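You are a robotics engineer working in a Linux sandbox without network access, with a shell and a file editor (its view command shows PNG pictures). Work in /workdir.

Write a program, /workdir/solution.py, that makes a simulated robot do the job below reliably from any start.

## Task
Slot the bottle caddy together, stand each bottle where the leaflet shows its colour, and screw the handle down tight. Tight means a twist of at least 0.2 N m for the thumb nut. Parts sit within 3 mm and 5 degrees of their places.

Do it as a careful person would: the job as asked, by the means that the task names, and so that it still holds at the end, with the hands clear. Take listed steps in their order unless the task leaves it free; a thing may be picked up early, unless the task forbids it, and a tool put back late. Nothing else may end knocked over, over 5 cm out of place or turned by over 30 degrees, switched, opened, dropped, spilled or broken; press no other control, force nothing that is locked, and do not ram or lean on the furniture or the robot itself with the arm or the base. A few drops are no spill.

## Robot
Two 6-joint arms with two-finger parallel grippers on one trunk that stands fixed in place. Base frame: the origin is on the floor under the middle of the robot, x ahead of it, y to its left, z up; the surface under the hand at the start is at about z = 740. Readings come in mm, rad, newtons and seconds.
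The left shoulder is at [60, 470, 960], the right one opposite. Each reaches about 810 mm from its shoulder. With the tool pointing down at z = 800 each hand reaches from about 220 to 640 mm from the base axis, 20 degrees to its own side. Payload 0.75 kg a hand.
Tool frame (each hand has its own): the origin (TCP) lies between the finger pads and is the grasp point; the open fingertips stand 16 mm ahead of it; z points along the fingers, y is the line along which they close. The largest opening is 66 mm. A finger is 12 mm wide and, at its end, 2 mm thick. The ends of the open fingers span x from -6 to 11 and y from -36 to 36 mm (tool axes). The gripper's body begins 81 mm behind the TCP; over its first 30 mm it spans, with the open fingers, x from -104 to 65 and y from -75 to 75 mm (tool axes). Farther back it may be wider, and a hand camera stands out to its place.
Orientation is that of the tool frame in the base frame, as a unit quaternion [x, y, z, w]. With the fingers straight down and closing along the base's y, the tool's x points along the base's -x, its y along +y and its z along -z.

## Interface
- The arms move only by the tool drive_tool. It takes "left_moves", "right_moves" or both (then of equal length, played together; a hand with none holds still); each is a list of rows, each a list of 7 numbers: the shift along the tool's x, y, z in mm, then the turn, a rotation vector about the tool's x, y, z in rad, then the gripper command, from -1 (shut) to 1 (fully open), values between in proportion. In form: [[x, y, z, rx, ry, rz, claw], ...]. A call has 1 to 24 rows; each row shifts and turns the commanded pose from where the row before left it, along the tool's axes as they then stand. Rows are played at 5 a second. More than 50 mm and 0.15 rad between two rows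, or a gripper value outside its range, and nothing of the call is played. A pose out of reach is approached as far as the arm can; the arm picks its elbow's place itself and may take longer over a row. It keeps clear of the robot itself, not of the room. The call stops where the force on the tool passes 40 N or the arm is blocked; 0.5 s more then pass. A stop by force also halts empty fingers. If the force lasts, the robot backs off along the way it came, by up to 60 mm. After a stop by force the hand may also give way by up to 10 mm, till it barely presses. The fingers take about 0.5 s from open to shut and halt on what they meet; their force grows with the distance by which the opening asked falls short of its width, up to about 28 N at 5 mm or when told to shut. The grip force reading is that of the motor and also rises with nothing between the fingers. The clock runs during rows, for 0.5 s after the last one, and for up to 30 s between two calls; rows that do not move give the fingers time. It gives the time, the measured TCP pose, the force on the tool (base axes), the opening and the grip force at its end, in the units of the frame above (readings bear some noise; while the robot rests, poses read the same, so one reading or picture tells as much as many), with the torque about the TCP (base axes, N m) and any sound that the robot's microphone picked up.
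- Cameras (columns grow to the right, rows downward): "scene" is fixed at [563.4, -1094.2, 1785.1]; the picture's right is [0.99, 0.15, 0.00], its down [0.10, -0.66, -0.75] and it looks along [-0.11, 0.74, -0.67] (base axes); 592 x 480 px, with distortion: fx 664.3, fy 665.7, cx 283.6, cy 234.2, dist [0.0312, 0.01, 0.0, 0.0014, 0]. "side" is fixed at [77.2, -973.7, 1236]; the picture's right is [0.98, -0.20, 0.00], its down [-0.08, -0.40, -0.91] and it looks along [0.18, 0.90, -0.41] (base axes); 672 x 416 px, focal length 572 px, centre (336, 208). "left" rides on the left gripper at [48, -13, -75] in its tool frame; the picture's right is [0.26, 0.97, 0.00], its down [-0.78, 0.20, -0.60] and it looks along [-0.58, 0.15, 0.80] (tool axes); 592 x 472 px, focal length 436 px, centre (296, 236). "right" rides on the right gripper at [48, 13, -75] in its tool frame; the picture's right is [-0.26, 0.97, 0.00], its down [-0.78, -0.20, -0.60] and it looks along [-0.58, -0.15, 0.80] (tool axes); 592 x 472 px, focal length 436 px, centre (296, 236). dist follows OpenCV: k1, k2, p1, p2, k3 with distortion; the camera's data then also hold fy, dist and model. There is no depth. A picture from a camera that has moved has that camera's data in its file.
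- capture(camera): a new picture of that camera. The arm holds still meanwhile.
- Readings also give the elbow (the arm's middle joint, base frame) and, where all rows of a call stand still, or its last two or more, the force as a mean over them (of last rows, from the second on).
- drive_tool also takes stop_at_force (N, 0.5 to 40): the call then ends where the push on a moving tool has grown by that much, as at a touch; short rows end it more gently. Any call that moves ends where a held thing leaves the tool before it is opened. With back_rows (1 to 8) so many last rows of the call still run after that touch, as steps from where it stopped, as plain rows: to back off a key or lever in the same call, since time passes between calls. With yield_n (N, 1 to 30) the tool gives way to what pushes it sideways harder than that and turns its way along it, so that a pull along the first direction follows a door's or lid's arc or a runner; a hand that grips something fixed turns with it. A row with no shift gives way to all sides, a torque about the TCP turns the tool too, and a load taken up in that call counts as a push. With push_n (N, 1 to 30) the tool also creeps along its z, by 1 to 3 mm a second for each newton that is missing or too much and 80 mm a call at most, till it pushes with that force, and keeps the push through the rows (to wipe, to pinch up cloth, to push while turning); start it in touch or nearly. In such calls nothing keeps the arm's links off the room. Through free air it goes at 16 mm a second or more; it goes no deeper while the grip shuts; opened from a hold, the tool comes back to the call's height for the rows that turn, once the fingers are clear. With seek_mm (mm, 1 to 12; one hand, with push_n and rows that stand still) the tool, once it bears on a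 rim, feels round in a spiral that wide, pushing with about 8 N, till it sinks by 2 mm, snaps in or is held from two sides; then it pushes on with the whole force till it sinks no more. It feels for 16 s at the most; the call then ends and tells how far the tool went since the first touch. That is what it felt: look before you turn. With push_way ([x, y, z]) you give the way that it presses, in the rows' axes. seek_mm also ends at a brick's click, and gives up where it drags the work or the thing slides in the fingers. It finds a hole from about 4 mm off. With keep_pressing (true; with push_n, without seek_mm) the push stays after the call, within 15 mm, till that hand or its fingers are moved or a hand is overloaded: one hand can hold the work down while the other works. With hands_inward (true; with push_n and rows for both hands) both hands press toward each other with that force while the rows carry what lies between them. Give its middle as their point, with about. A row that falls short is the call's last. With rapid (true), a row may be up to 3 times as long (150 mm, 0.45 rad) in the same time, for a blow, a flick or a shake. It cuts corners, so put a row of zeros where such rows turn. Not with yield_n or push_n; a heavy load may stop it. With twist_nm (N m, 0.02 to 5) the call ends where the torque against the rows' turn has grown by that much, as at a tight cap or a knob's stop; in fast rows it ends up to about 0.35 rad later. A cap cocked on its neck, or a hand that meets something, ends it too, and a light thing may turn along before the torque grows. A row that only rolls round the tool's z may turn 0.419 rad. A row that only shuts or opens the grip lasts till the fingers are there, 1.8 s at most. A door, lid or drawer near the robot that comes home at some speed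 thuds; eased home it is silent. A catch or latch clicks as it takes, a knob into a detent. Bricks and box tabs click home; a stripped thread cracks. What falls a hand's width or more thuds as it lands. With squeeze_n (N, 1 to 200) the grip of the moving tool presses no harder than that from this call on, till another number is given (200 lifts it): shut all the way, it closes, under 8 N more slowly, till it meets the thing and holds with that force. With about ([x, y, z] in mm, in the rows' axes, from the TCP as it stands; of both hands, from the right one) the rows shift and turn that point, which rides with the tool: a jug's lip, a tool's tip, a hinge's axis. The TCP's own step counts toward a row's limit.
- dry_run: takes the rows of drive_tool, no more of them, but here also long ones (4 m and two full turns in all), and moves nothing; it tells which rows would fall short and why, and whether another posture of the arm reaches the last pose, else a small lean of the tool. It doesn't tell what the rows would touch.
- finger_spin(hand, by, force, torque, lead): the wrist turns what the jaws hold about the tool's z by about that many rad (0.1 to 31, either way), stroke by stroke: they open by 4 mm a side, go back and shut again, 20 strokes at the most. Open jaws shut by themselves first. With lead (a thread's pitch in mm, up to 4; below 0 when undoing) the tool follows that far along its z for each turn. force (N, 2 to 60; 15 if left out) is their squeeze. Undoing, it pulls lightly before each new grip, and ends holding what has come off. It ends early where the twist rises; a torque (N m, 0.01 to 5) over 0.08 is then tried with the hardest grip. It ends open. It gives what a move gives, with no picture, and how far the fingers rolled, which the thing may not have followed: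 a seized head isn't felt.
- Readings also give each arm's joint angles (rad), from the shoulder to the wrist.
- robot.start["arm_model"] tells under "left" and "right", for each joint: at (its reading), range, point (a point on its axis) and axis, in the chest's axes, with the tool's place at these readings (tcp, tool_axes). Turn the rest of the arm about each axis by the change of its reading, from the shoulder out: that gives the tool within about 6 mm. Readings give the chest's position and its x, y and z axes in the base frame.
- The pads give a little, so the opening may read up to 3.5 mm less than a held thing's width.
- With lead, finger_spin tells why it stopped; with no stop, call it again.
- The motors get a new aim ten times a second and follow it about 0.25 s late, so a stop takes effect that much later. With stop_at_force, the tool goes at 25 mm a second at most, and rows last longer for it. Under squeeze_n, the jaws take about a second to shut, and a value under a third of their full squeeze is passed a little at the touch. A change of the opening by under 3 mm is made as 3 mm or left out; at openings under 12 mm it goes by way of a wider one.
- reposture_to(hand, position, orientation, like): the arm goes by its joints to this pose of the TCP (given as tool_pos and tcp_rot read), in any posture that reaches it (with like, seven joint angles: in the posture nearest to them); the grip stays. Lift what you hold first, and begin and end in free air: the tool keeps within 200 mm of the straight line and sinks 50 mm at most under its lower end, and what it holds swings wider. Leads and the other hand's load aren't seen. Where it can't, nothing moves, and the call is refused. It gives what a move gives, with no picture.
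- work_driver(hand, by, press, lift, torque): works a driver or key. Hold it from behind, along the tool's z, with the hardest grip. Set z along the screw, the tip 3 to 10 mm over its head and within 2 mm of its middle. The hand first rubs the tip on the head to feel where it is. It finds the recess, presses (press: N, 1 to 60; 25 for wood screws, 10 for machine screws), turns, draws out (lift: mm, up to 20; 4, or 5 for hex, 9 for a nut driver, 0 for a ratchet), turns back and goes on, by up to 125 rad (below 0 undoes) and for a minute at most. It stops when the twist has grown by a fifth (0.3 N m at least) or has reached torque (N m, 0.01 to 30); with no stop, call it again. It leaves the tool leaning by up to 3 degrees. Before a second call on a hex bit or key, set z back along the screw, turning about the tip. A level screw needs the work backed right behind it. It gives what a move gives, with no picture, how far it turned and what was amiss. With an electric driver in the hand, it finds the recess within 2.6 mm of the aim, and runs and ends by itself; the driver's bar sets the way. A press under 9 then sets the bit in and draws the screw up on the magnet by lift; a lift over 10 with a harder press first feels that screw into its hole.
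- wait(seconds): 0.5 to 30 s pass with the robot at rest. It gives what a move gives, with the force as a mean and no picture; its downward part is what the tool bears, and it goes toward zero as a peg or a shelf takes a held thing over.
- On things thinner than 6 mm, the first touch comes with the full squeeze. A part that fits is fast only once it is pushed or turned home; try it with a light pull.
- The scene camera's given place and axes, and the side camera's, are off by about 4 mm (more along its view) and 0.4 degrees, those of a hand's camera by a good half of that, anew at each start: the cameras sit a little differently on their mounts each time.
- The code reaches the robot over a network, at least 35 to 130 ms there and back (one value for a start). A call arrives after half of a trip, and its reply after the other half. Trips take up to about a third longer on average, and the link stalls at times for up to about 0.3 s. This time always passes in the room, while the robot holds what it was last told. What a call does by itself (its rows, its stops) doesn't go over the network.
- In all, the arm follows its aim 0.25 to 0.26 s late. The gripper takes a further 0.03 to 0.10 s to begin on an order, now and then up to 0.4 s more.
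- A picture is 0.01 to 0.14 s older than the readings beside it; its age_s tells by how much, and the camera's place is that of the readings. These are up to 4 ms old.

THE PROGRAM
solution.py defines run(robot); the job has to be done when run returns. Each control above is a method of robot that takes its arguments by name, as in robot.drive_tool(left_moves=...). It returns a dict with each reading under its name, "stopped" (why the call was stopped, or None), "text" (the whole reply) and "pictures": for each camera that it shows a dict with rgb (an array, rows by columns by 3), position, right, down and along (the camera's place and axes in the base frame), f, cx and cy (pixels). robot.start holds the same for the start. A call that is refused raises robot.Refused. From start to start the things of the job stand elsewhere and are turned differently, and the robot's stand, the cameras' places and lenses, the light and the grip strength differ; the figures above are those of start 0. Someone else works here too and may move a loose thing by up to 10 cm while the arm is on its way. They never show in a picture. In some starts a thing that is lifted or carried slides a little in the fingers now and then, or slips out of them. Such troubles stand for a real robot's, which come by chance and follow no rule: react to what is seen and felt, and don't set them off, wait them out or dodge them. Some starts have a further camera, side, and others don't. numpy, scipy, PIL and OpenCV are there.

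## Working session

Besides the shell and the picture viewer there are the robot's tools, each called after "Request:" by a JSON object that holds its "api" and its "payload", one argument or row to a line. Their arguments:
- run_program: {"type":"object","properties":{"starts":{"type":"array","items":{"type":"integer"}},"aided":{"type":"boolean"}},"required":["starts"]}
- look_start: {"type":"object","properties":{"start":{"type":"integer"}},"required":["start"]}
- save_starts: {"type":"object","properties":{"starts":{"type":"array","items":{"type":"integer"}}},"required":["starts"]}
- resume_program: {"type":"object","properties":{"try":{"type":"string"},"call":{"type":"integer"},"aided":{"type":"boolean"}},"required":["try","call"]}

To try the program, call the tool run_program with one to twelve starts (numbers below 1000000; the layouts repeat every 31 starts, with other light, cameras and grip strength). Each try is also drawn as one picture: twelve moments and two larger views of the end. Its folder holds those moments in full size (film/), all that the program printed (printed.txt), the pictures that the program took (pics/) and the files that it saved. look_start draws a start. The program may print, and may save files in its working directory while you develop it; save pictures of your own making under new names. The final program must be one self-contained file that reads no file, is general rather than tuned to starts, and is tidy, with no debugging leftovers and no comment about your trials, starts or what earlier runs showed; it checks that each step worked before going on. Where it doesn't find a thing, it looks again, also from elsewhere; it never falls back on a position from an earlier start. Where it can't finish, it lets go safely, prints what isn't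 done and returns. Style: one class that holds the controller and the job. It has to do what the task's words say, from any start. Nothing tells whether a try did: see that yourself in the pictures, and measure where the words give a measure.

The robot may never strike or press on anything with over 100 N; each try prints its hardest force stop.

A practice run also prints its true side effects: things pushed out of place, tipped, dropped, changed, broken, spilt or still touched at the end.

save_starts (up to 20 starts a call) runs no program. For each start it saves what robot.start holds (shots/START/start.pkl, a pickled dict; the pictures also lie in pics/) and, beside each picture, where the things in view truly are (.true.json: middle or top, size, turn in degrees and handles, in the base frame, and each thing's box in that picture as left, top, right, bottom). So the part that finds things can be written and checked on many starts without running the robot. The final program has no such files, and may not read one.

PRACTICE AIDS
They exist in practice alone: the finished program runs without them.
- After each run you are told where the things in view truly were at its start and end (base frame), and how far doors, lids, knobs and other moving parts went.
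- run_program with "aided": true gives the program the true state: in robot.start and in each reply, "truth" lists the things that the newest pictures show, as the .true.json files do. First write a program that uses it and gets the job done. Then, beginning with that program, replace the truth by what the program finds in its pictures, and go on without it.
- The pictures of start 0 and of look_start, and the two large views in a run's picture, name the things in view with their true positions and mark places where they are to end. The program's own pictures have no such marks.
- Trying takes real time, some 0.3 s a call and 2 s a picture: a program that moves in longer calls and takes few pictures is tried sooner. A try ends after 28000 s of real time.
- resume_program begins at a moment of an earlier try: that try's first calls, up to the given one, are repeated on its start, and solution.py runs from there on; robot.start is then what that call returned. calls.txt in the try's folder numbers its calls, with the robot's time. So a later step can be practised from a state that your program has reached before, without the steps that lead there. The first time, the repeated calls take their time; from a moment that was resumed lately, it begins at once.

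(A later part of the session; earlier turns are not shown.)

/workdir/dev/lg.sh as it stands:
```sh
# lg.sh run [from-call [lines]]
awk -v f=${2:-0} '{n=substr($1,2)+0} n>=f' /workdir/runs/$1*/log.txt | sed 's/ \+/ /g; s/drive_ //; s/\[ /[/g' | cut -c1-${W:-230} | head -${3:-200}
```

```bash
cd /workdir && cat src/e_looking.py src/f_motion.py
```

```text
    # ------------------------------------------------------------ looking

    def blank_view(self, hand, q):
        picture = self.robot.start["pictures"][hand]
        view = SimpleNamespace(hand=hand, q=q, size=picture["rgb"].shape[:2], focal=picture["f"],
                               centre=np.array([picture["cx"], picture["cy"]]) - 0.5, width=self.width(hand))
        view.mask = finger_mask(view, self.arms[hand].eye, view.width)
        view.parts = self.parts(OTHER[hand])
        return view

    def snap(self, hand):
        arm = self.arms[hand]
        picture = self.robot.capture(camera=hand)["pictures"][hand]
        view = self.blank_view(hand, inverse(shoulder(hand), self.camera_reading(picture) @ inv(arm.mount)))
        develop(view, picture["rgb"])
        tint(view, arm.cast)
        return view

    def camera(self, view):
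        return self.tool(view.hand, view.q) @ self.arms[view.hand].eye

    def scenery(self, view, but=()):
        """All that may hide something in a view: shapes, their poses and a margin for each."""
        return ([(shape, at, 3.0) for shape, at in view.parts] + [(shape_of("room"), np.eye(4), 0.0)]
                + [(thing.shape, self.where(thing), 0.0) for thing in self.known() if thing not in but])

    def compare(self, view, thing, extra=0.0, shape=None):
        """Matches a thing where the filter expects it, give or take extra, and leaves its estimate as it is."""
        self.drift_to(view.hand, view.q)
        if thing.parent == OTHER[view.hand]:
            self.drift_to(thing.parent, self.joints(thing.parent))
        at, sway, camera = self.where(thing), self.sway(thing), self.sway(view.hand, view.q)
        if thing.parent == view.hand:
            at, sway = self.tool(view.hand, view.q) @ thing.local, camera.copy()
            sway[:, thing.slot:thing.slot + 6] = adjoint(at)
        slot, back = self.arms[view.hand].slot, inv(self.camera(view))
        camera[:, slot + 12:slot + 18] = adjoint(self.camera(view))
        gain = inv(adjoint(at)) @ (sway - camera)
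        but = [other for other in self.things if other is thing or (shape and other.parent is thing)]
        blockers = [(other, back @ place, margin) for other, place, margin in self.scenery(view, but)]
        result = match(view, shape or thing.shape, back @ at, gain @ self.covariance @ gain.T + extra, blockers, self.rng)
        if result:
            result.gain, result.extra = gain, extra
            if thing.kind in BOTTLES and thing.parent in HANDS:
                result.noise += swing(0.05 if thing.parent == view.hand else 0.005)
        return result

    def see_fingers(self, view):
        """Finds how the camera really sits on the hand from the edges of both fingers."""
        arm = self.arms[view.hand]
        points = np.vstack([finger_shape(side).marks + [0, side * view.width / 2, 0] for side in (-1, 1)])
        ways = np.vstack([finger_shape(side).mark_ways for side in (-1, 1)])

        def sampler(at):
            inside = (np.abs(project(view, carry(at, points)) - view.centre) < view.centre - 6).all(1)
            return points[inside], unit(np.cross(ways, points - inv(at)[:3, 3]))[inside]
        gain = np.zeros((6, len(self.covariance)))
        gain[:, arm.slot + 12:arm.slot + 18] = -adjoint(arm.eye)
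        result = match(view, finger_shape(1), inv(arm.eye), gain @ self.covariance @ gain.T, [], self.rng, sampler)
        if result and result.fit > 0.55:
            result.gain, result.noise = gain, np.diag(np.square([0.6, 0.2, 0.4, 0.003, 0.003, 0.003]))
            self.absorb(result)
            view.mask = finger_mask(view, arm.eye, view.width)

    def play(self, thing):
        """The covariance by which a thing may shift unseen."""
        if thing.parent in HANDS:
            gain = adjoint(inv(thing.local))
            return gain @ GRIPPED @ gain.T
        return SLOTTED if thing.parent and thing.kind not in ROUND else upright(thing.kind, 3, 0.03)

    def study(self, view, thing):
        """Updates the filter with a thing's match in a view, and tells whether it was seen."""
        best, least = self.compare(view, thing), 0.42
        if best is None:
            return False
        for scale in (1, 3):
            if best.count > 40 and best.fit < (0.75 if thing.parent in HANDS else 0.55):
                wider = self.compare(view, thing, scale ** 2 * self.play(thing))
                if wider and wider.count > 40 and wider.merit > best.merit + 0.15 * best.fit + 0.02 * scale:
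                    best, least = wider, 0.46 + 0.02 * scale
        if best.fit < least or best.colour < 0.3:
            thing.misses += best.count > 40
            return False
        self.loosen(thing, best.extra)
        thing.misses = 0
        for _ in range(4):
            self.absorb(best)
            best = norm(best.step * IN_MM) > 2.5 and self.compare(view, thing)
            if not best or best.fit < 0.42:
                break
        return True

    def look(self, hand):
        """Takes a picture, learns from all that it shows, and gives the things that were seen."""
        view = self.snap(hand)
        things = sorted(self.known(*HANDLING, "stand"), key=lambda thing: (thing.parent != hand, -thing.shape.radius))
        view.seen = [thing for thing in things if self.study(view, thing)]
        return view

    def find(self, thing, views):
        """Searches some views for a thing that stands anywhere on the table."""
        riders = [(other.shape, other.local) for other in self.things if other.parent is thing is self.stand]
        shape = joined([*riders, (thing.shape, np.eye(4))]) if riders else None
        thing.lost, options, matches = True, [], []
        for view in views:
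            camera = self.camera(view)
            rest = unclaimed(view, camera, self.scenery(view))
            options += [(score, view, at) for score, at in guesses(rest, camera, shape or thing.shape, self.rng)]
        spread, others = upright(thing.kind, min(20, 0.2 * thing.shape.radius), 0.15), self.obstacles()
        for _, view, at in sorted(options, key=lambda option: -option[0])[:12]:
            self.anchor(thing, None, at, spread)
            result = self.compare(view, thing, shape=shape)
            if (result and result.fit > 0.45 and result.colour > 0.45 and result.count > 0.25 * len(thing.shape.points)
                    and clearance([(thing.shape, at @ step_pose(result.step))], others, 0) > -6):
                matches.append((result.merit + 0.05 * np.log(result.count), result, view, at))
        for _, result, first, at in sorted(matches, key=lambda found: -found[0])[:3]:
            self.anchor(thing, None, at, spread)
            self.absorb(result)
            if sum(self.vote(view, thing, shape) for view in (first, *views)) > 0:
                return True
        thing.lost = True
        return False

    def vote(self, view, thing, shape):
        """1 if a view shows a newly found thing, which it then places better; -1 if it should and doesn't."""
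        result = self.compare(view, thing, shape=shape)
        if not result or result.count < max(40, 0.15 * len(thing.shape.points)):
            return 0
        if result.fit < 0.42 or result.colour < 0.3:
            return -1
        self.absorb(result)
        return 1

    def read_leaflet(self, views):
        for view in views:
            found = self.leaflet.lost and leaflet_dots(view, self.camera(view))
            if found:
                self.anchor(self.leaflet, None, found[0], 0)
                self.cells = found[1]

    def interpret(self, views):
        """Checks what is known against the views of a survey, and searches them for what is not."""
        for kind in ("frame", "leaflet", "stand", *BOARDS, *reversed(BOTTLES), "handle", "nut"):
            if kind == "leaflet":
                self.read_leaflet(views)
                continue
            for thing in self.known(kind):
                thing.misses = 0
                if not any([self.study(view, thing) for view in views]) and thing.misses and thing.parent is None:
                    thing.lost = True
            for thing in self.things:
                if thing.kind == kind and thing.lost and kind not in BOARDS:
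                    self.find(thing, views)

    def survey(self):
        """Looks over the whole table with both hands, and again from other places while something is missing."""
        views = []
        for outlooks in OUTLOOKS:
            for hand in sorted(HANDS, key=lambda hand: -self.tool(hand)[0, 3]):
                self.rest(OTHER[hand])
                for x, y, z, yaw, lean in outlooks:
                    self.travel(hand, pose(x, SIDE[hand] * y, z) @ pointing(SIDE[hand] * yaw * DEG, lean * DEG))
                    views.append(self.snap(hand))
                if self.table is None:
                    self.calibrate(hand, [view for view in views if view.hand == hand])
            self.interpret(views)
            if len(self.known()) == len(self.things):
                self.table = self.table if self.table is not None else self.table_outline(views)
                return
        raise RuntimeError("can't find: " + ", ".join(thing.kind for thing in self.things if thing.lost))

    def calibrate(self, hand, views):
        arm = self.arms[hand]
        arm.cast = table_cast(views).astype(np.float32)
        for view in views:
            tint(view, arm.cast)
            self.see_fingers(view)

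    def table_outline(self, views):
        """The half planes of the table: each side lies a little short of where the grey round the things ends."""
        points = np.array(list(product(range(100, 1000, 10), range(-900, 1000, 10), [TABLE])))
        votes = np.zeros(len(points))
        for view in views:
            back, cast = inv(self.camera(view)), self.arms[view.hand].cast
            grey = norm(cv2.blur(view.chroma.astype(np.float32), (7, 7)) - cast, axis=2) < 0.045
            free = in_sight(view, points, back, [(shape, back @ at, 20) for shape, at, _ in self.scenery(view)])
            votes += free * np.where(lookup(grey, project(view, carry(back, points))), 1, -1)
        feet = np.vstack([carry(self.where(thing), thing.shape.corners[thing.shape.corners[:, 2] < 12])
                          for thing in self.known()])

        def side(facing, angles):
            along = pose(yaw=facing)[:3, 1]
            near, options = np.abs(points @ along - (feet @ along).mean()) < 0.6 * np.ptp(feet @ along), []
            for outward in (pose(yaw=facing + angle * DEG)[:3, 0] for angle in angles):
                least = (feet @ outward).max()
                strips = ((points[near] @ outward - least) / 5).clip(0).astype(int)
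                scores = np.cumsum(np.bincount(strips, np.interp(votes[near], (-1, 0, 1), (-3, -0.2, 1))))
                options.append((scores.max(), [*outward[:2], -least - max(0, 5 * scores.argmax() - 10)]))
            return max(options)[1]
        front = side(np.pi, range(-25, 26))
        return np.array([front, *(side(np.arctan2(front[1], front[0]) + k * np.pi / 2, [0]) for k in (1, 2, 3))])

    # ------------------------------------------------------------ moving

    def drive(self, hand, aims, turn=0.147, **options):
        """Plays commanded poses as rows, and tells whether all of them were played."""
        arm, rows = self.arms[hand], []
        for aim in aims:
            step = step_between(arm.aim, aim)
            for left in range(int(max(norm(step[:3]) / 49, norm(step[3:]) / turn)) + 1, 0, -1):
                step = step_between(arm.aim, aim) / left
                step = np.r_[step[:3].round(1), step[3:].round(4)]
                arm.aim = arm.aim @ step_pose(step)
                rows.append([*step.tolist(), arm.claw])
        for first in range(0, len(rows), 24):
            self.reading = self.robot.drive_tool(**{f"{hand}_moves": rows[first:first + 24]}, **options)
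            if self.reading["stopped"] or "out of reach" in self.reading["text"]:
                self.take_over(hand)
                return False
        return True

    def load(self, hand):
        return HANDLING[self.arms[hand].held.kind].weight if self.arms[hand].held else 0.0

    def take_over(self, hand):
        """Goes on from where the arm is, after a call that left its commanded pose in doubt."""
        arm = self.arms[hand]
        arm.goal, arm.way, arm.synced = self.joints(hand), np.zeros(6), False
        arm.aim = forward(shoulder(hand), arm.goal)

    def synchronise(self, hand):
        """Makes the commanded pose known again, by sending the arm to where it is."""
        arm, q = self.arms[hand], self.joints(hand)
        aim = forward(shoulder(hand), q - arm.lag + lead(q, 0, load=self.load(hand)))
        self.reading = self.robot.reposture_to(
            hand=hand, position=aim[:3, 3].tolist(), orientation=Rotation.from_matrix(aim[:3, :3]).as_quat().tolist(),
            like=list(self.reading[f"{hand}_joint angles"]))
        arm.aim, arm.goal, arm.way, arm.synced = aim, q, np.zeros(6), True

    def follow(self, hand, path, push=None, **options):
        """Leads an arm along true joint angles, allowing for its sag and its joints' friction.

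        With push, the force that the tool is to exert, the move is taken to be in contact.
        """
        arm, aims = self.arms[hand], []
        arm.came_from = self.joints(hand)
        for q in path:
            q = q - self.error(hand, q)
            arm.way, arm.goal = np.clip(arm.way + (q - arm.goal) / 0.003, -1, 1), q
            ahead = lead(q, arm.way, np.zeros(3) if push is None else push, self.load(hand))
            aims.append(forward(shoulder(hand), q + ahead + arm.way * arm.stick - arm.lag))
        done = self.drive(hand, aims + aims[-1:], **options)
        if done and push is None:
            self.trim(hand)
        return done

    def trim(self, hand):
        """Learns the sag and the friction of the joints that were being pulled along when an arm came to rest."""
        arm, q = self.arms[hand], self.joints(hand)
        pulled = (np.abs(arm.way) > 0.9) & (((q - arm.came_from) * arm.way > 0.003) | ((arm.goal - q) * arm.way > 0))
        change = (q - arm.goal) * pulled * (0.45 if np.abs(q - arm.came_from).max() < 0.4 else 0.2)
        arm.lag = np.clip(arm.lag + 0.6 * change, -0.04, 0.04)
        arm.stick = np.clip(arm.stick - 0.4 * change * arm.way, -0.008, 0.012)
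        arm.goal = q

    def move(self, hand, targets, step=15.0, push=None, **options):
        """Takes the tool along straight lines to a pose or through several, by about step in each row."""
        arm = self.arms[hand]
        poses = [self.tool(hand, arm.goal), *np.reshape(targets, (-1, 4, 4))]
        marks = np.cumsum([0, *(stride(*pair) + 1e-6 for pair in zip(poses, poses[1:]))])
        parts = np.interp(eased(marks[-1] / step) * marks[-1], marks, range(len(poses))).clip(0, len(poses) - 1.000001)
        path = [blend(*poses[int(part):int(part) + 2], part % 1) for part in parts]
        return self.follow(hand, [inverse(arm.root, tool) for tool in path], push, **options)

    def roll(self, hand, angle, step=0.4, **options):
        """Turns the last joint alone to an angle, by about step in each row, and tells whether it got there."""
        arm = self.arms[hand]
        aims = [arm.aim @ pose(yaw=part * (angle - arm.goal[5])) for part in eased(abs(angle - arm.goal[5]) / step)]
        arm.goal = np.r_[arm.goal[:5], angle]
        return self.drive(hand, aims, 0.41, **options)

    def set_claw(self, hand, width):
        arm, claw = self.arms[hand], 2 * width / OPENING - 1
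        if arm.claw != claw:
            arm.claw = claw
            self.drive(hand, [arm.aim] * 2)

    def obstacles(self, but=()):
        return [(shape_of("room"), np.eye(4), -5)] + [(thing.shape, self.where(thing), 0) for thing in self.known()
                                                      if thing.parent not in HANDS and thing not in but]

    def room(self, hand, q, obstacles, enough, width=None):
        """The clearance, up to enough, at true joint angles of an arm with its load, or empty at some width.

        The robot keeps clear of its own body by the angles that it reads.
        """
        arm = self.arms[hand]
        parts, as_read = (arm_parts(hand, root, angles, width or self.width(hand))[1:]
                          for root, angles in ((arm.root, q), (shoulder(hand), q - arm.offset)))
        if arm.held and not width:
            parts.append((arm.held.shape, parts[-1][1] @ arm.held.local))
        return clearance(parts, obstacles, clearance(as_read, [(shape_of("room"), np.eye(4), 0)], enough))

    def waypoints(self, hand, start, goal):
        """Postures above the direct way and nearer to the shoulder, through which a route may lead."""
        arm, nodes = self.arms[hand], []
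        for part in (0, 0.33, 0.67, 1):
            tool = forward(arm.root, start + part * (goal - start))
            if arm.held and arm.held.kind in BOTTLES:
                tool[:3, :3] = (pose(yaw=heading(tool @ arm.held.local)) @ inv(arm.held.local))[:3, :3]
            inward = unit((arm.root - tool)[:2, 3])
            for rise, back in product((0, 45, 100, 170, 260), (0, 40, 100, 190)):
                nodes.append(inverse(arm.root, pose(*back * inward, rise) @ tool))
        return [q for q in nodes if slack(q) > 0.03]

    def route(self, hand, goal, berth):
        """Postures between which straight moves of the joints lead to the goal, clear of all things.

        Away from its ends the route keeps the given berth.
        """
        arm = self.arms[hand]
        start = self.true_joints(hand, arm.goal)
        obstacles = [(shape_of("table"), np.eye(4), 230 if self.table is None else 0), *self.obstacles(),
                     *((shape, at, 18) for shape, at in self.parts(OTHER[hand]))]
        ends = [(forward(arm.root, q)[:3, 3], self.room(hand, q, obstacles, 30)) for q in (start, goal)]
        bottle = arm.held and arm.held.kind in BOTTLES
        slant = bottle and max(tilt(forward(arm.root, q) @ arm.held.local) for q in (start, goal)) + 12 * DEG
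        far = max(LOADED_REACH, *(outreach(arm.root, forward(arm.root, q)) for q in (start, goal))) + 5

        def clear(q):
            tool = forward(arm.root, q)
            if bottle and (tilt(tool @ arm.held.local) > slant or outreach(arm.root, tool) > far):
                return False
            need = min(berth, *(gap - 3 + (berth / 70) ** 2 * norm(tool[:3, 3] - place) for place, gap in ends))
            return self.room(hand, q, obstacles, need) >= need

        def passable(first, second):
            count = int(self.span(hand, first, second) / 14) + 2
            return all(clear(first + (second - first) * k / count) for k in self.rng.permutation(count - 1) + 1)
        if ends[1][1] < 0 or slack(goal) < -0.05:
            return None
        if passable(start, goal):
            return [start, goal]
        nodes = [start, goal, *filter(clear, self.waypoints(hand, start, goal))]
        costs = np.array([[norm((first - second) * [5, 5, 4, 2, 2, 1]) + 1 for first in nodes] for second in nodes])
        checked = set()
        while len(checked) < 400:
            before, path = dijkstra(costs, indices=1, return_predecessors=True)[1], [0]
            while path[-1] not in (1, -9999):
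                path.append(before[path[-1]])
            if path[-1] != 1:
                break
            for edge in set(zip(path, path[1:])) - checked:
                checked.add(edge)
                if not passable(nodes[edge[0]], nodes[edge[1]]):
                    costs[edge] = costs[edge[::-1]] = np.inf
                    break
            else:
                return [nodes[index] for index in path]
        return None

    def span(self, hand, first, second):
        """About how far the hand goes between two postures, its turn included."""
        tools = [forward(self.arms[hand].root, first + part * (second - first)) for part in (0, 0.5, 1)]
        return stride(*tools[:2]) + stride(*tools[1:])

    def try_travel(self, hand, target):
        """Takes the tool to a pose through free air, and tells whether there is a way."""
        arm = self.arms[hand]
        if not arm.synced:
            self.synchronise(hand)
        goal = inverse(arm.root, target)
        path = self.route(hand, goal, 22) or self.route(hand, goal, 10) or []
        for first, second in zip(path, path[1:]):
            parts = eased(self.span(hand, first, second) / (28 if arm.held else 42))
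            if not self.follow(hand, [first + part * (second - first) for part in parts]):
                raise RuntimeError(f"the {hand} arm was stopped on its way")
        return bool(path)

    def travel(self, hand, target):
        if not self.try_travel(hand, target):
            raise RuntimeError(f"the {hand} arm finds no clear way")

    def rest(self, hand):
        target = pose(250, 450 * SIDE[hand], 1100) @ pointing(0)
        if norm(step_between(self.tool(hand), target) * IN_MM) > 40:
            self.travel(hand, target)

    def vantages(self, hand, sights, beside=(), distances=(240, 320, 400)):
        """Tool poses from which a camera learns most about things at given poses, the best first."""
        arm, view, options = self.arms[hand], self.blank_view(hand, None), []
        view.parts += beside
        obstacles = [(shape_of("table"), np.eye(4), 20), *self.obstacles(), *((shape, at, 18) for shape, at in view.parts)]
        sights = [(thing.shape, at, self.scenery(view, [thing])) for thing, at in sights]
        target = carry(sights[0][1], sights[0][0].middle)
        for yaw, lean, away in product(range(0, 360, 15), (-20, 0, 20, 40), distances):
            tool = pointing(yaw * DEG, lean * DEG)
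            eye = tool @ arm.eye
            tool[:3, 3] = target - away * (eye[:3, 2] - 0.15 * eye[:3, 1]) - eye[:3, 3]
            q, back = inverse(arm.root, tool), inv(tool @ arm.eye)
            if slack(q) > 0.15 and self.room(hand, q, obstacles, 30) >= 30:
                doubt = 0.1 * awkwardness(q)
                for shape, at, scenery in sights:
                    blockers = [(other, back @ place, margin) for other, place, margin in scenery]
                    gain = in_picture(view, *edge_samples(view, shape, back @ at, blockers), back @ at)[2] / IN_MM
                    doubt += np.trace(inv(0.03 * gain.T @ gain + np.eye(6) / 9))
                options.append((doubt, tool))
        return [tool for _, tool in sorted(options, key=lambda option: option[0])]

    def face(self, hand, sights, **options):
        """Takes a free hand to where it sees some things well, and tells whether there is such a place."""
        self.set_claw(hand, OPENING)
        return any(self.try_travel(hand, tool) for tool in self.vantages(hand, sights, **options)[:4])
```

```bash
cd /workdir && cat src/d_filter.py
```

```text
# ---------------------------------------------------------------- grips and reach

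def handling(width, opening, weight, pinch, depth, shifts, leans, lift, entry, stops, relay=np.inf, back=55):
    """How a kind of thing is handled.

    The fingers come from back along their axis, and meet it at the height pinch, depth ahead of the TCP.
    It leaves its place by lift, and comes to its seat from entry above. Each stop on the way down has a
    height and the error that is allowed there: sideways, but in height at the last.
    To pass it from hand to hand by way of the table costs relay.
    """
    return SimpleNamespace(**locals())


HANDLING = {
    "middle": handling(6, 18, 0.5, 45, 5, (0, -15, 15, -55, 55), (10, 20, 25, 30), 75, 190, {162: 3, 143: 3, 73: 2, 53: 4, 0: 2.5}),
    "side": handling(6, 18, 0.5, 45, 5, (0, -15, 15, -55, 55, -75, 75), (10, 20, 28, 34, 40), 75, 120,
                     {96: 3, 76: 2, 53: 4, 0: 2.5}),
    "cross": handling(6, 18, 0.5, 45, 5, (-42, -34, -26, 26, 34, 42), (15, 23, 30, 38), 75, 85,
                      {70: 2, 50: 2.5, 20: 4, 0: 2.5}),
    **{kind: handling(29, 48, 3.7, 141, 0, (0,), (15, 25, 33, 45), 35, 155, {72: 3.5, 35: 4, 7: 1.6, 0: 2.5}, 15)
       for kind in BOTTLES},
    "handle": handling(24, 56, 0.5, 7.5, 11, (0, -25, 25, -50, 50), (10, 20, 30, 40), 35, 45, {29: 1.5, 14: 4, 0: 2.5}, 60),
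    "nut": handling(26, 48, 0.4, 9.5, 9.5, (0,), (15, 30, 45), 35, 30, {7: 0.8, 0: 1.3}, 6),
    "frame": handling(12, 44, 0, 125, 0, (0,), (10, 20, 30, 40), 0, 0, {}, back=105),
}
STAGES = (("middle", "side"), ("cross",), (*BOTTLES, "handle", "nut"))
RETREAT, ELBOW_ROOM = 35, 60
# The thread's pitch, the last joint's angle at either end of a stroke, and the twist to be read on a tight nut.
PITCH, STROKE, TIGHT = 1.0, 2.7, 0.32
# The shoulder can't raise a full bottle much farther out than this.
LOADED_REACH = 610


@cache
def grips(kind):
    """Tool poses in a thing's frame with their costs, and the turns that leave the thing as it is.

    Rough grips reach farther but only serve to move a thing on the table: those askew, or leaning too far.
    """
    how, tools = HANDLING[kind], []
    angles = list(product(how.shifts, np.r_[0, how.leans, np.negative(how.leans)], [0]))
    if kind == "handle":
        angles += product((0, -70, 70), (-43, -33, -23, 23, 33, 43), (-38, -22, 22, 38))
    for shift, lean, skew in angles:
        tool = (pose(shift, 0, how.pinch) @ pointing(skew * DEG, lean * DEG)
                @ pose(-4.5 * abs(np.sin(lean * DEG)), 0, -how.depth))
        tools.append(raised(tool, max(0, 2.5 - carry(tool, finger_shape(1).corners)[:, 2].min())))
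    turns = np.array([pose(yaw=yaw * DEG) for yaw in range(0, 360, 15 if kind in ROUND else 180)])
    return SimpleNamespace(tools=np.array(tools), costs=np.square(np.divide(angles, (40, 22, 16))).sum(1), turns=turns,
                           rough=(np.abs(angles) > (np.inf, 0 if kind == "nut" else 40, 0)).any(1))


def strain(root, wrists):
    """What the stretch of an arm costs with its wrist at some places."""
    stretch = norm(wrists - root[:3, 3], axis=-1)
    return ((stretch - 540).clip(0) / 30) ** 2 + 3 * (stretch - 594).clip(0)


def overload(root, kind, places, setting):
    """What it costs to take a bottle from some far poses, or to set it down there."""
    excess = (outreach(root, places) - LOADED_REACH).clip(0) * (kind in BOTTLES)
    return (excess / 12) ** 2 if setting else excess / 30


def efforts(root, kind, places, rise, setting):
    """The strain of holding a thing at each of some poses and higher by rise, with each grip and in each turn."""
    wrists, places = grips(kind).turns @ grips(kind).tools[:, None] @ [0, 0, -HAND, 1], np.reshape(places, (-1, 4, 4))
    wrists = np.einsum("nij,gtj->ngti", places[:, :3], wrists, optimize=True)
    return strain(root, wrists) + strain(root, wrists + rise * UP) + overload(root, kind, places, setting)[:, None, None]


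def lifting(root, kind, tool):
    """The tool poses by which a thing leaves its place; a far bottle is first drawn in, just above the table."""
    excess, lift = outreach(root, tool) - LOADED_REACH, HANDLING[kind].lift
    if kind not in BOTTLES or excess < 10:
        return [raised(tool, lift / 2), raised(tool, lift)]
    inward = excess * unit((root - tool)[:2, 3])
    return [*(pose(*part * inward, 14) @ tool for part in (0.1, 0.4, 0.7, 1)), pose(*inward, lift) @ tool]


def awkwardness(q):
    """What a posture costs for being near the joints' limits."""
    room = np.minimum(q - JOINT_LOW, JOINT_HIGH - q)
    return np.inf if room.min() < 0.01 else (((0.35 - np.delete(room, 2)).clip(0) / 0.15) ** 2).sum() + 0.05 * q[3:] @ q[3:]


def tightness(gap):
    return (max(25 - gap, 0) / 9) ** 2 if gap > 3 else np.inf


def crampedness(kind, at, obstacles):
    """What each grip and turn costs for the room that the open hand has with a thing at a pose."""
    hand = [(finger_shape(side), pose(y=side * HANDLING[kind].opening / 2)) for side in (-1, 1)]
    hand += [(arm_shapes("left")[3], np.eye(4)), (arm_shapes("left")[2], pose(z=-HAND, yaw=np.pi / 4))]
    return np.array([[tightness(clearance([(shape, at @ turn @ grip @ local) for shape, local in hand], obstacles, 25))
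                      for turn in grips(kind).turns] for grip in grips(kind).tools])


def seat_for(kind, parent, local, entry, stops):
    """A place to put a thing, with the cost of each grip there."""
    return SimpleNamespace(kind=kind, parent=parent, local=local, entry=entry, stops=list(stops.items()),
                           costs=grips(kind).costs[:, None], thing=None)


def spot_for(kind, parent, local):
    """A place outside the caddy to put a thing."""
    return seat_for(kind, parent, local, HANDLING[kind].lift, {24: 1.5, 6: 4, 0: 3} if kind in BOARDS else {12: 8, 0: 8})


# ---------------------------------------------------------------- dragging the frame

# Places and headings on the table are complex numbers here. A chart has a value for each frame of this lattice.
SPACING, TURNING = 20, 10 * DEG
PLACES, WAYS = np.broadcast_arrays((np.arange(270, 660, SPACING)[:, None] + 1j * np.arange(-240, 320, SPACING))[..., None],
                                   np.exp(1j * np.arange(0, np.pi, TURNING)))
PULLS = np.outer((15, 30, 50, 75, 105, 140, 180), np.exp(1j * np.arange(0, 360, 15) * DEG)).ravel()


def level_poses(places, ways):
    places, ways = (np.ravel(each) for each in np.broadcast_arrays(places, ways))
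    poses = np.tile(pose(z=TABLE), (len(places), 1, 1))
    poses[:, :2, 3], poses[:, :2, 0] = np.c_[places.real, places.imag], np.c_[ways.real, ways.imag]
    poses[:, :2, 1] = np.c_[-ways.imag, ways.real]
    return poses


def level(at):
    return complex(*at[:2, 3]), np.exp(1j * heading(at))


def ground_gaps(shape, places, other, at):
    """The signed distance, seen from above, from a shape at each of some places to another one at a pose."""
    points = carry(at, other.feelers[::4])
    local = (points[points[:, 2] < TABLE + 200, :2] - places[:, None, :2, 3]) @ places[:, :2, :2]
    if shape.round:
        return norm(local, axis=2).min(1) - shape.high[0]
    beyond = np.abs(local) - shape.high[:2]
    return (norm(beyond.clip(0), axis=2) + beyond.max(2).clip(None, 0)).min(1)


def wall(end):
    return pose(end * STUD_X, yaw=np.pi / 2)


def dragged(places, ways, pulls):
    """Where frames get to when the wall that they head for is pulled along; the far feet trail."""
    turned = pulls / np.abs(pulls) * np.exp(2j * np.arctan(np.tan(np.angle(ways / pulls) / 2) * np.exp(-np.abs(pulls) / 240)))
    return places + STUD_X * (ways - turned) + pulls, turned


def charted(chart, places, ways):
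    """A chart's values between its frames; it repeats in heading."""
    places = (np.atleast_1d(places) - PLACES.flat[0]) / SPACING
    index = np.broadcast_arrays(places.real.clip(0, chart.shape[0] - 1), places.imag.clip(0, chart.shape[1] - 1),
                                np.angle(ways) / TURNING)
    return map_coordinates(chart, index, order=1, mode="grid-wrap")


def pull_costs(terrain, places, ways):
    """What each pull costs, from charts of the hazards and of each hand's effort to hold the wall."""
    stages = [(places, ways), *(dragged(places, ways, PULLS * part) for part in (1 / 3, 2 / 3, 1))]
    hazards = [charted(terrain.hazards, *stage) for stage in stages]
    effort = np.min([charted(chart, *stages[0]) + charted(chart, *stages[-1]) for chart in terrain.holds], 0) / 2
    return 4 + np.abs(PULLS) / 100 + effort + (np.max(hazards[1:], 0) - hazards[0]).clip(0)


def prospects(terrain, staying):
    """The chart of the least cost of dragging the frame on and then staying, from that of staying."""
    usable = (np.min(terrain.holds, 0) < 40) & (np.tile(terrain.hazards, 2) < 80)
    places, ways = np.tile(PLACES, 2)[usable][:, None], np.dstack([WAYS, -WAYS])[usable][:, None]
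    batches = list(zip(np.array_split(places, 10), np.array_split(ways, 10)))
    costs, chart, going = [pull_costs(terrain, *batch) for batch in batches], staying, np.full(usable.shape, np.inf)
    for _ in range(5):
        going[usable] = np.hstack([(cost + charted(chart, *dragged(*batch, PULLS))).min(1) for cost, batch in zip(costs, batches)])
        chart = np.min([staying, *np.dsplit(going, 2)], 0)
    return chart


def drag_plans(terrain, staying, chart, at, gain=2.0):
    """Series of drags from a pose that gain enough over staying, the best first; a drag is an end and a path."""
    beam, plans, enough = [(0.0, at, [])], [], charted(staying, *level(at))[0] - gain
    for _ in range(5):
        starts = [(spent, level(frame)[0], end * level(frame)[1], end, drags) for spent, frame, drags in beam for end in (-1, 1)]
        spent, places, ways = (np.array([start[k] for start in starts])[:, None] for k in range(3))
        costs, reached = spent + pull_costs(terrain, places, ways), dragged(places, ways, PULLS)

        def best(totals):
            for index, pull in zip(*np.unravel_index(np.argsort(totals, None)[:30], totals.shape)):
                _, place, way, end, drags = starts[index]
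                place, way = dragged(place, way, PULLS[pull] * np.linspace(1e-6, 1, 13))
                yield totals[index, pull], costs[index, pull], [*drags, (end, level_poses(place, end * way))]
        plans += [plan for plan in best(costs + charted(staying, *reached)) if plan[0] < enough]
        beam = [(cost, drags[-1][1][-1], drags) for _, cost, drags in best(costs + charted(chart, *reached))]
    return [drags for _, _, drags in sorted(plans, key=lambda plan: plan[0])]


# ---------------------------------------------------------------- the controller

# Where the left hand looks from (x, y, z, heading and lean in degrees), in rounds; the right one mirrors it.
OUTLOOKS = (((230, 500, 1110, 0, -5), (230, 330, 1120, 0, -5), (270, 200, 1100, -35, 0), (200, 120, 1060, 0, -10),
             (430, 230, 1060, -150, -5), (450, 380, 1080, -55, 0), (420, 380, 1060, 0, 20)),
            ((400, 520, 1080, -25, 15), (380, 250, 1080, 10, 15), (350, 150, 1060, -20, 15), (330, 130, 1060, -70, -5),
             (480, 300, 1070, 170, -15), (520, 480, 1070, -120, -10), (330, 450, 1080, -90, -10)))

# The spreads of an arm's errors: joint offsets, joint drift, the camera's place on the hand, the shoulder's place.
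ARM_SPREAD = np.array([[0.02, 0.02, 0.025, 0.045, 0.04, 0.045], [0.0014, 0.0016, 0.002, 0.002, 0.0022, 0.002],
                       [2.0, 2.0, 3.5, 0.005, 0.005, 0.005], [3.5, 3.5, 2.5, 0.004, 0.005, 0]])
IN_MM = np.array([1, 1, 1, 100, 100, 100])
SLOTTED = np.diag(np.square([1.5, 0.6, 0.8, 0.012, 0.006, 0.005]))
GRIPPED = np.diag(np.square([2.0, 0.25, 2.0, 0.008, 0.04, 0.008]))


def upright(kind, shift, turn):
    """The covariance of a thing that stands on its base."""
    return np.diag(np.square([shift, shift, 0.3, 0.002, 0.002, 0 if kind in ROUND else turn]))


def swing(angle):
    """The covariance of a bottle that swings about its cap."""
    gain = adjoint(pose(z=HANDLING["cider"].pinch))[:, 3:5]
    return angle ** 2 * gain @ gain.T


class Caddy:
    """Holds the estimate of the scene, the arm control and the job."""

    def __init__(self, robot):
        self.robot, self.reading = robot, robot.start
        self.rng = np.random.default_rng(1)
        self.covariance = np.diag(np.tile(ARM_SPREAD.ravel(), 2) ** 2)
        self.arms, self.things = {}, []
        for index, hand in enumerate(HANDS):
            q = self.joints(hand)
            mount = inv(forward(shoulder(hand), q)) @ self.camera_reading(robot.start["pictures"][hand])
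            self.arms[hand] = SimpleNamespace(
                slot=ARM_SPREAD.size * index, offset=np.zeros(6), drift=np.zeros(6), drift_at=q, eye=mount,
                root=shoulder(hand), mount=mount, cast=np.zeros(2, np.float32), aim=None, synced=False, came_from=q,
                goal=q, lag=np.zeros(6), stick=np.zeros(6), way=np.zeros(6), claw=1.0, held=None)
        self.frame, self.stand, self.leaflet = (self.add(kind) for kind in ("frame", "stand", "leaflet"))
        for place, kind in enumerate(("side", "side", "middle", "cross", "cross"), -2):
            self.anchor(self.add(kind), self.stand, pose(0, place * STAND_PITCH, STAND_FLOOR), SLOTTED)
        for kind in ("handle", *BOTTLES, *BOTTLES, "nut", "nut"):
            self.add(kind)
        self.cells = self.table = self.site = self.venture = None
        self.seats, self.snags = [], []

    # ------------------------------------------------------------ readings and the filter

    def joints(self, hand):
        """The arm's joint angles as read, from both the joints' and the tool's reading."""
        tool = pose_of(Rotation.from_quat(self.reading[f"{hand}_tcp_rot"]).as_matrix(), self.reading[f"{hand}_tool_pos"])
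        q = np.delete(self.reading[f"{hand}_joint angles"], 2) * JOINT_SIGNS[hand]
        weights = np.array([1, 1, 1, 200, 200, 200])
        gain = weights[:, None] * (inv(adjoint(tool)) @ joint_twists(shoulder(hand), q))
        return q + np.linalg.solve(gain.T @ gain + 300 ** 2 * np.eye(6),
                                   gain.T @ (weights * step_between(forward(shoulder(hand), q), tool)))

    def width(self, hand):
        return self.reading[f"{hand}_width"]

    @staticmethod
    def camera_reading(picture):
        axes = np.array([picture["right"], picture["down"], picture["along"]]).T
        return pose_of(Rotation.from_matrix(axes).as_matrix(), picture["position"])

    def kinship(self, hand, q):
        return np.exp(-norm((q - self.arms[hand].drift_at) * [1, 1, 1, 0.7, 0.7, 0.3]) / 0.8)

    def error(self, hand, q):
        """True less read joint angles: a lasting offset, and a drift that holds only near the last look."""
        arm = self.arms[hand]
        return arm.offset + arm.drift * self.kinship(hand, q)

    def true_joints(self, hand, q=None):
        q = self.joints(hand) if q is None else q
        return q + self.error(hand, q)

    def tool(self, hand, q=None):
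        return forward(self.arms[hand].root, self.true_joints(hand, q))

    def parts(self, hand):
        return arm_parts(hand, self.arms[hand].root, self.true_joints(hand), self.width(hand))

    def where(self, thing):
        if thing.parent is None:
            return thing.local
        return (self.tool(thing.parent) if thing.parent in HANDS else self.where(thing.parent)) @ thing.local

    def known(self, *kinds):
        """The things, of these kinds or of all, whose places are known."""
        return [thing for thing in self.things if (thing.kind in kinds or not kinds)
                and not thing.lost and not getattr(thing.parent, "lost", False)]

    def sway(self, thing, q=None):
        """How the state's errors move a thing, or a hand at the reading q: a twist for each."""
        if thing in HANDS:
            arm, gain = self.arms[thing], np.zeros((6, len(self.covariance)))
            gain[:, arm.slot:arm.slot + 12] = np.tile(joint_twists(arm.root, self.true_joints(thing, q)), 2)
            gain[:, arm.slot + 18:arm.slot + 24] = adjoint(arm.root)
            return gain
        gain = np.zeros((6, len(self.covariance))) if thing.parent is None else self.sway(thing.parent)
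        gain[:, thing.slot:thing.slot + 6] = adjoint(self.where(thing))
        return gain

    def drift_to(self, hand, q):
        arm, keep = self.arms[hand], self.kinship(hand, q)
        part = slice(arm.slot + 6, arm.slot + 12)
        self.covariance[part] *= keep
        self.covariance[:, part] *= keep
        self.covariance[part, part] += np.diag((1 - keep ** 2) * ARM_SPREAD[1] ** 2)
        arm.drift, arm.drift_at = arm.drift * keep, q

    def add(self, kind):
        thing = SimpleNamespace(slot=len(self.covariance), kind=kind, shape=shape_of(kind), parent=None, local=None,
                                lost=True, misses=0, home=None)
        self.covariance = np.pad(self.covariance, (0, 6))
        self.things.append(thing)
        return thing

    def anchor(self, thing, parent, local, spread):
        """Sets what a thing rests on or is held by, its pose there, and how unsure that is."""
        thing.parent, thing.local, thing.lost, thing.misses = parent, local, False, 0
        part = slice(thing.slot, thing.slot + 6)
        self.covariance[part] = self.covariance[:, part] = 0
        self.loosen(thing, spread)

    def loosen(self, thing, spread):
        part = slice(thing.slot, thing.slot + 6)
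        self.covariance[part, part] += spread

    def absorb(self, result):
        """Updates the filter with a match; a long step counts for less, as it is only nearly linear."""
        soften = inv(np.eye(6) + result.information @ result.noise * max(1, norm(result.step * IN_MM) / 2.5) ** 3)
        information, evidence = soften @ result.information, soften @ result.evidence
        reach = self.covariance @ result.gain.T
        kalman = reach @ inv(np.eye(6) + information @ result.gain @ reach)
        change = kalman @ evidence
        self.covariance -= kalman @ information @ reach.T
        self.covariance = (self.covariance + self.covariance.T) / 2
        for arm in self.arms.values():
            offset, drift, eye, root = change[arm.slot:arm.slot + ARM_SPREAD.size].reshape(-1, 6)
            arm.offset, arm.drift = arm.offset + offset, arm.drift + drift
            arm.eye, arm.root = arm.eye @ step_pose(eye), arm.root @ step_pose(root)
        for thing in self.things:
            if thing.local is not None:
                thing.local = thing.local @ step_pose(change[thing.slot:thing.slot + 6])
```

```bash
cd /workdir/dev && grep -n "STOP\|RAISED\|RECOVER" ../runs/031_start93/log.txt | sed 's/ \+/ /g' | cut -c1-420 | grep -v "twist_nm" | head -50; echo; grep -n "STOP\|RAISED\|RECOVER" ../runs/031_start96/log.txt | sed 's/ \+/ /g' | cut -c1-420 | grep -v "twist_nm"| head -40
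```

```text
1:[0] RECOVER
96:[67] drive_ r 7 t133 [ 226.7 -112.9 924. ] F [-0.4 0.5 -2.1] Mz -0.02 w 0.0 STOP stopped in row 7 (right hand): the held thing left the tool; the commanded pose is now the measured one 
97:[67] pick RAISED the right arm can't lift the bitter
98:[67] park RAISED the right arm can't lift the bitter
99:[67] make_workplace RAISED the right arm can't lift the bitter
100:[67] RECOVER
105:[70] deliver RAISED the bitter slipped out of the right hand
106:[70] recover RAISED the bitter slipped out of the right hand
107:[70] RECOVER
986:[746] screw RAISED the nut is not on its stud
987:[746] deliver RAISED the nut is not on its stud
988:[746] fill RAISED the nut is not on its stud
989:[746] RECOVER
1015:[783] drive_ r 7 t1275 [ 327.8 -180.8 972.8] F [-0.1 0.4 -2.2] Mz -0.01 w 0.0 STOP stopped in row 6 (right hand): the held thing left the tool; the commanded pose is now the measured one 
1016:[783] pick RAISED the right arm can't lift the nut
1017:[783] fill RAISED the right arm can't lift the nut
1018:[783] RECOVER
1023:[786] deliver RAISED the nut slipped out of the right hand
1024:[786] recover RAISED the nut slipped out of the right hand
1025:[786] RECOVER
1062:[845] survey RAISED can't find: nut
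1063:[845] RECOVER
1099:[903] survey RAISED can't find: nut
1100:[903] RECOVER
1136:[961] survey RAISED can't find: nut

1:[0] RECOVER
130:[90] drive_ r 10 t184 [ 589.9 -176.8 882.6] F [-0.8 0.3 3.2] Mz -0.05 w 27.0 STOP stopped in row 10 (right hand): the arm was blocked; the commanded pose is now the measured one 
131:[90] deliver RAISED the right arm was stopped on its way
132:[90] park RAISED the right arm was stopped on its way
133:[90] park RAISED the right arm was stopped on its way
134:[90] make_workplace RAISED the right arm was stopped on its way
135:[90] RECOVER
224:[165] drive_ l 24 t323 [332.5 5.8 792. ] F [-2.3 3.2 -0.3] Mz 0.02 w 0.0 STOP stopped in row 6 (left hand): the held thing left the tool; the commanded pose is now the measured one 
225:[165] deliver RAISED the left arm was stopped on its way
226:[165] park RAISED the left arm was stopped on its way
227:[165] make_workplace RAISED the left arm was stopped on its way
228:[165] RECOVER
233:[168] deliver RAISED the nut slipped out of the left hand
234:[168] recover RAISED the nut slipped out of the left hand
235:[168] RECOVER
```

```bash
cd /workdir/dev && W=210 bash lg.sh 031_start93 58 34; echo ......; W=210 bash lg.sh 031_start93 700 75
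```

```text
[58] r 5 t119 [443.6 -463.2 890.5] F [-2. 0.6 4.7] Mz -0.05 w 27.1 
[59] look#22 r cid67/72 | moved ['cid[0.1 0. -0.2 0. 0. 0. ]']
[59] misfit cider h0 [1.2 -0.7] tilt 0.1
[60] r 2 t121 [445.3 -463.4 889.9] F [0.3 0. 1.2] Mz -0.02 w 48.2 
[61] r 7 t123 [445.7 -462.4 924.5] F [0.6 -0.3 -3. ] Mz -0.02 w 48.2 
[62] look#23 r cid75/64 | moved []
[62] deliver -> True
[62] park -> True
[62] PARK bitter[225.2 -114. 740.1] 
[62] PICK bitter126 right lean0 cost0 at[225.2 -114. ]
[63] r 14 t127 [226.2 -114.3 939.9] F [-1.8 -2.3 -0.4] Mz 0.01 w 48.2 
[64] look#24 r fra91/89 cid68/60 gin69/79 bit73/68 nut73/91 | moved []
[65] r 9 t130 [227.4 -114.3 884.7] F [-0.1 0.5 1.4] Mz 0.0 w 48.2 
[66] r 2 t131 [227.3 -114.4 884.3] F [1.2 0.5 2.5] Mz -0.02 w 27.4 
[67] r 7 t133 [226.7 -112.9 924. ] F [-0.4 0.5 -2.1] Mz -0.02 w 0.0 STOP stopped in row 7 (right hand): the held thing left the tool; the commanded pose is now the measured one 
[67] pick RAISED the right arm can't lift the bitter
[67] park RAISED the right arm can't lift the bitter
[67] make_workplace RAISED the right arm can't lift the bitter
[67] RECOVER
[67] DELIVER right bitter[225.1 -114. 740. ]
[68] repost r 0 t134 [227. -112.4 924. ] F [1.5 3.2 0.7] Mz 0.0 w 0.0 
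[69] r 9 t136 [225.8 -113.7 920.6] F [1.4 0.9 1.1] Mz 0.0 w 0.0 
[70] r 7 t138 [227.2 -112.4 901.8] F [-0.3 -2.2 13.8] Mz 0.05 w 0.0 
[70] deliver RAISED the bitter slipped out of the right hand
[70] recover RAISED the bitter slipped out of the right hand
[70] RECOVER
[70] SURVEY
[71] r 14 t142 [250.1 -444.5 1103.7] F [1.5 1.2 0.4] Mz -0.01 w 0.0 
[72] l 5 t143 [238.3 496.9 1112.4] F [-0.4 -0.1 -0.6] Mz -0.02 w 66.0 
[74] l 8 t146 [229.9 324.7 1121.9] F [-1.3 1.2 -1.7] Mz 0.0 w 66.0 
[76] l 8 t148 [268.3 198.4 1102.4] F [-1.6 2.1 -1.4] Mz 0.0 w 66.0 
[78] l 8 t150 [197.5 116.7 1062.6] F [-1.8 2.7 -1.8] Mz 0.01 w 66.0 
[80] l 22 t156 [433. 228.6 1061.9] F [-2.3 2.1 -0.9] Mz -0.01 w 66.0 
[82] l 15 t159 [456.5 377.2 1081.9] F [3.3 0.2 1.7] Mz 0.02 w 66.0 
......
[700] look#290 r fra89/82 han86/73 mid74/57 cid76/45 bit57/35 cid88/87 gin47/60 nut74/68 | moved []
[701] r 2 t1144 [341.3 -172.8 943.3] F [0.5 0.7 1.7] Mz 0.02 w 38.3 
[702] r 2 t1146 [341.8 -173.4 943.2] F [-0.2 0.1 2. ] Mz -0.01 w 24.8 
[703] r 16 {'twist_nm': 0.1} t1150 [340.7 -172. 942.3] F [2.2 2.4 -0.3] Mz 0.07 w 24.4 
[704] r 2 t1152 [339.4 -173.7 941.8] F [-0.3 -0.2 -0.2] Mz -0.02 w 38.3 
[705] r 16 t1155 [339.9 -173.8 941.4] F [-0.5 -0.1 0.4] Mz 0.0 w 38.3 
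[706] look#291 r fra92/79 han84/72 mid81/50 cid77/60 bit61/43 cid89/82 gin51/60 nut76/69 | moved []
[707] r 2 t1157 [339. -174.5 939.4] F [1. 0.6 1.3] Mz 0.03 w 38.3 
[708] r 2 t1158 [339.1 -174.6 939.4] F [0.4 -0.2 1.8] Mz -0.01 w 25.1 
[709] r 16 {'twist_nm': 0.1} t1162 [339.4 -175.5 939.1] F [-0.3 -0.1 0.5] Mz -0.15 w 24.4 STOP stopped in row 9 (right hand): the torque grew by the amount asked; the commanded pose is now the measured one 
[710] repost r 0 t1162 [339.4 -175.4 939. ] F [1.2 0.6 2.5] Mz 0.0 w 24.4 
[711] r 2 t1164 [340.2 -174.7 939. ] F [3.2 2.4 0.8] Mz 0.0 w 38.3 
[712] r 9 t1166 [340.1 -174.3 938.9] F [1.5 1.4 -0.4] Mz -0.02 w 38.3 
[713] look#292 r fra89/82 han85/80 mid76/66 cid86/60 bit60/41 cid89/86 nut74/67 | moved []
[714] r 2 t1167 [340.4 -173.8 939. ] F [-0.3 0.6 -1.7] Mz 0.01 w 38.3 
[715] r 2 t1168 [340.5 -173.9 939. ] F [1. 0.1 0.6] Mz 0.06 w 24.8 
[716] r 4 t1170 [340.7 -173.8 939. ] F [0.9 -0.2 0. ] Mz 0.22 w 24.8 
[717] r 4 t1171 [341.3 -173.7 939.2] F [1.9 -0.1 -0.2] Mz 0.19 w 25.1 
[718] r 4 t1172 [341.6 -173.7 939.3] F [-0.3 -0.4 0.6] Mz 0.15 w 25.1 
[719] r 4 t1174 [341.8 -173.5 939.2] F [1.3 0.5 0. ] Mz 0.15 w 25.1 
[720] r 4 t1175 [341.8 -173.6 939.2] F [1.6 0.8 0.3] Mz 0.07 w 25.1 
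[721] r 4 t1177 [341.7 -173.9 939.3] F [1.9 1.6 -0.6] Mz 0.04 w 24.8 
[722] r 4 t1178 [342.1 -173.9 939.4] F [0.4 0. -0.3] Mz 0.05 w 24.4 
[723] r 4 t1180 [341.7 -174. 939.4] F [0.8 1. -0.2] Mz 0.06 w 24.4 
[724] r 4 t1181 [341.7 -174. 939.4] F [0.8 0. -0.4] Mz 0.13 w 24.4 
[725] r 4 t1182 [341.5 -174. 939.5] F [1.1 0.4 0.7] Mz 0.15 w 24.4 
[726] r 4 t1184 [341.7 -174. 939.5] F [-0.3 0.5 -0.7] Mz 0.22 w 24.4 
[727] r 4 t1185 [342. -174.3 939.6] F [2.7 1.2 -0.2] Mz 0.25 w 24.8 
[728] r 4 t1187 [342.5 -174.5 939.7] F [3.6 0.7 0. ] Mz 0.24 w 24.8 
[729] r 4 t1188 [343. -175. 939.6] F [3.9 2.4 0.5] Mz 0.17 w 24.8 
[730] r 4 t1189 [343.7 -175.2 939.7] F [2.8 0.7 0.9] Mz 0.05 w 24.4 
[731] r 4 t1191 [344.2 -175.6 939.7] F [1.9 0.3 0.2] Mz 0.08 w 24.1 
[732] r 4 t1192 [344.7 -175.9 939.7] F [2.9 -0.3 -0.2] Mz 0.13 w 23.8 
[733] r 4 t1194 [345.2 -176.3 939.7] F [4.2 -1.2 -0.6] Mz 0.15 w 23.8 
[734] r 4 t1195 [345.4 -176.9 939.5] F [2.9 0.8 0.3] Mz 0.17 w 23.8 
[735] r 4 t1196 [346.2 -177.8 939.5] F [-0.1 -4.4 -0.8] Mz 0.07 w 23.4 
[736] r 4 t1198 [346.4 -178.3 939.7] F [0.9 -3.6 -0.6] Mz 0.05 w 22.8 
[737] r 4 t1199 [346.7 -179.5 939.8] F [0.2 -4.4 -0.8] Mz -0.02 w 21.8 
[738] r 4 t1200 [346.8 -180. 939.8] F [1.3 -4.1 -0.6] Mz 0.02 w 21.4 
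[739] r 4 t1202 [347.2 -180.7 939.9] F [0.3 -4.4 0.4] Mz 0.01 w 21.1 
[740] r 13 {'twist_nm': 0.1} t1203 [349.9 -189.4 941.3] F [2.5 -1.3 1.5] Mz -0.04 w 0.0 STOP stopped in row 3 (right hand): the torque grew by the amount asked; the commanded pose is now the measured one 
[741] repost r 0 t1204 [350.4 -189.1 941.3] F [1.8 1.9 0.6] Mz 0.04 w 0.0 
[742] r 2 t1205 [351.4 -188.7 941.4] F [1.5 1.9 0.3] Mz -0.01 w 38.0 
[743] r 6 t1207 [360.1 -189.1 943.4] F [13.1 8.9 1.1] Mz -0.35 w 38.9 
[744] look#293 r fra85/87 han72/71 bit68/57 !nut67/21 | moved ['fra[1.4 -2.2 0. 0. -0. -0.8]', 'sid[-1.9 2.2 0. -0. 0. -0.8]', 'sid[-0.8 2.2 0.1 0. 0. -0.8]', 'mid[-1.4 2.2 0. 0. 0. -0.8]', 'cro[2. 1.4 -0. 0. -
[745] r 6 t1209 [356.9 -189.5 943.6] F [14.6 1.1 -0.5] Mz -0.14 w 37.3 
[746] r 2 t1210 [342.5 -174.3 944.6] F [6.5 4.1 -0.4] Mz -0.01 w 0.0 
[746] screw RAISED the nut is not on its stud
[746] deliver RAISED the nut is not on its stud
[746] fill RAISED the nut is not on its stud
[746] RECOVER
[746] SURVEY
[747] r 24 t1216 [257.8 -481.7 1104.4] F [1.9 -0.5 1.7] Mz -0.05 w 0.0 
[748] r 4 t1217 [232.1 -492.7 1112.7] F [1.2 -0.8 1.3] Mz 0.01 w 0.0 
[750] r 8 t1220 [222.1 -322.6 1122.6] F [-1.5 -1.7 -1.2] Mz 0.02 w 0.0 
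[752] r 8 t1222 [261.7 -196.6 1101.7] F [-1. -2. -2.] Mz 0.0 w 0.0 
[754] r 8 t1224 [194.7 -118.5 1063.2] F [-1.1 -3.2 -1.4] Mz 0.02 w 0.0 
[756] r 22 t1230 [429.6 -230.4 1061.6] F [-2.5 -1.3 -1.6] Mz -0.02 w 0.0 
[758] r 15 t1233 [450. -378.4 1081.4] F [2.8 1.5 0.6] Mz 0.0 w 0.0 
[760] r 11 t1236 [417.9 -377.7 1062.5] F [3.3 0.7 1.9] Mz 0.01 w 0.0 
[762] r 8 t1239 [250.4 -445.3 1101.8] F [2.3 0.1 1.6] Mz -0.02 w 0.0 
[763] l 5 t1240 [241.5 495.9 1116.1] F [-1.6 -0.4 -0.9] Mz 0.0 w 66.0 
[765] l 8 t1243 [231.7 324.6 1121.2] F [-1.2 1.7 -1.8] Mz 0.01 w 66.0 
[767] l 8 t1245 [269.1 195. 1100.1] F [-0.7 2.2 -1. ] Mz 0.02 w 66.0 
[769] l 8 t1247 [196.9 116.4 1063.9] F [-0.7 3.6 -1.2] Mz 0.02 w 66.0 
[771] l 22 t1253 [434.9 226.6 1061.2] F [-2.4 2. -1.5] Mz 0.04 w 66.0 
[773] l 15 t1257 [456.5 375.6 1081.7] F [3.3 -0.9 0.9] Mz -0.02 w 66.0 
[775] l 11 t1260 [424.4 376.2 1063.1] F [3.6 -0.5 1.6] Mz 0.03 w 66.0 
[776] FILL nut[327.6 -179.2 925.8]
[776] PICK nut138 right lean0 cost5 at[327.6 -179.3]
[777] l 8 t1264 [258. 445.2 1101.8] F [1.1 -0.6 2.3] Mz 0.03 w 66.0 
[778] r 2 t1266 [250.1 -445.8 1101.7] F [2.4 0.6 1.6] Mz 0.01 w 48.5 
[779] r 14 t1269 [324.2 -177.2 995.3] F [-2.4 -1.4 -1.1] Mz 0.02 w 48.5 
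[780] look#308 r fra89/60 han82/79 gin57/56 nut62/88 | moved []
[781] r 9 t1272 [327. -180.3 941.3] F [0.4 0.5 0.7] Mz 0.03 w 48.5 
```

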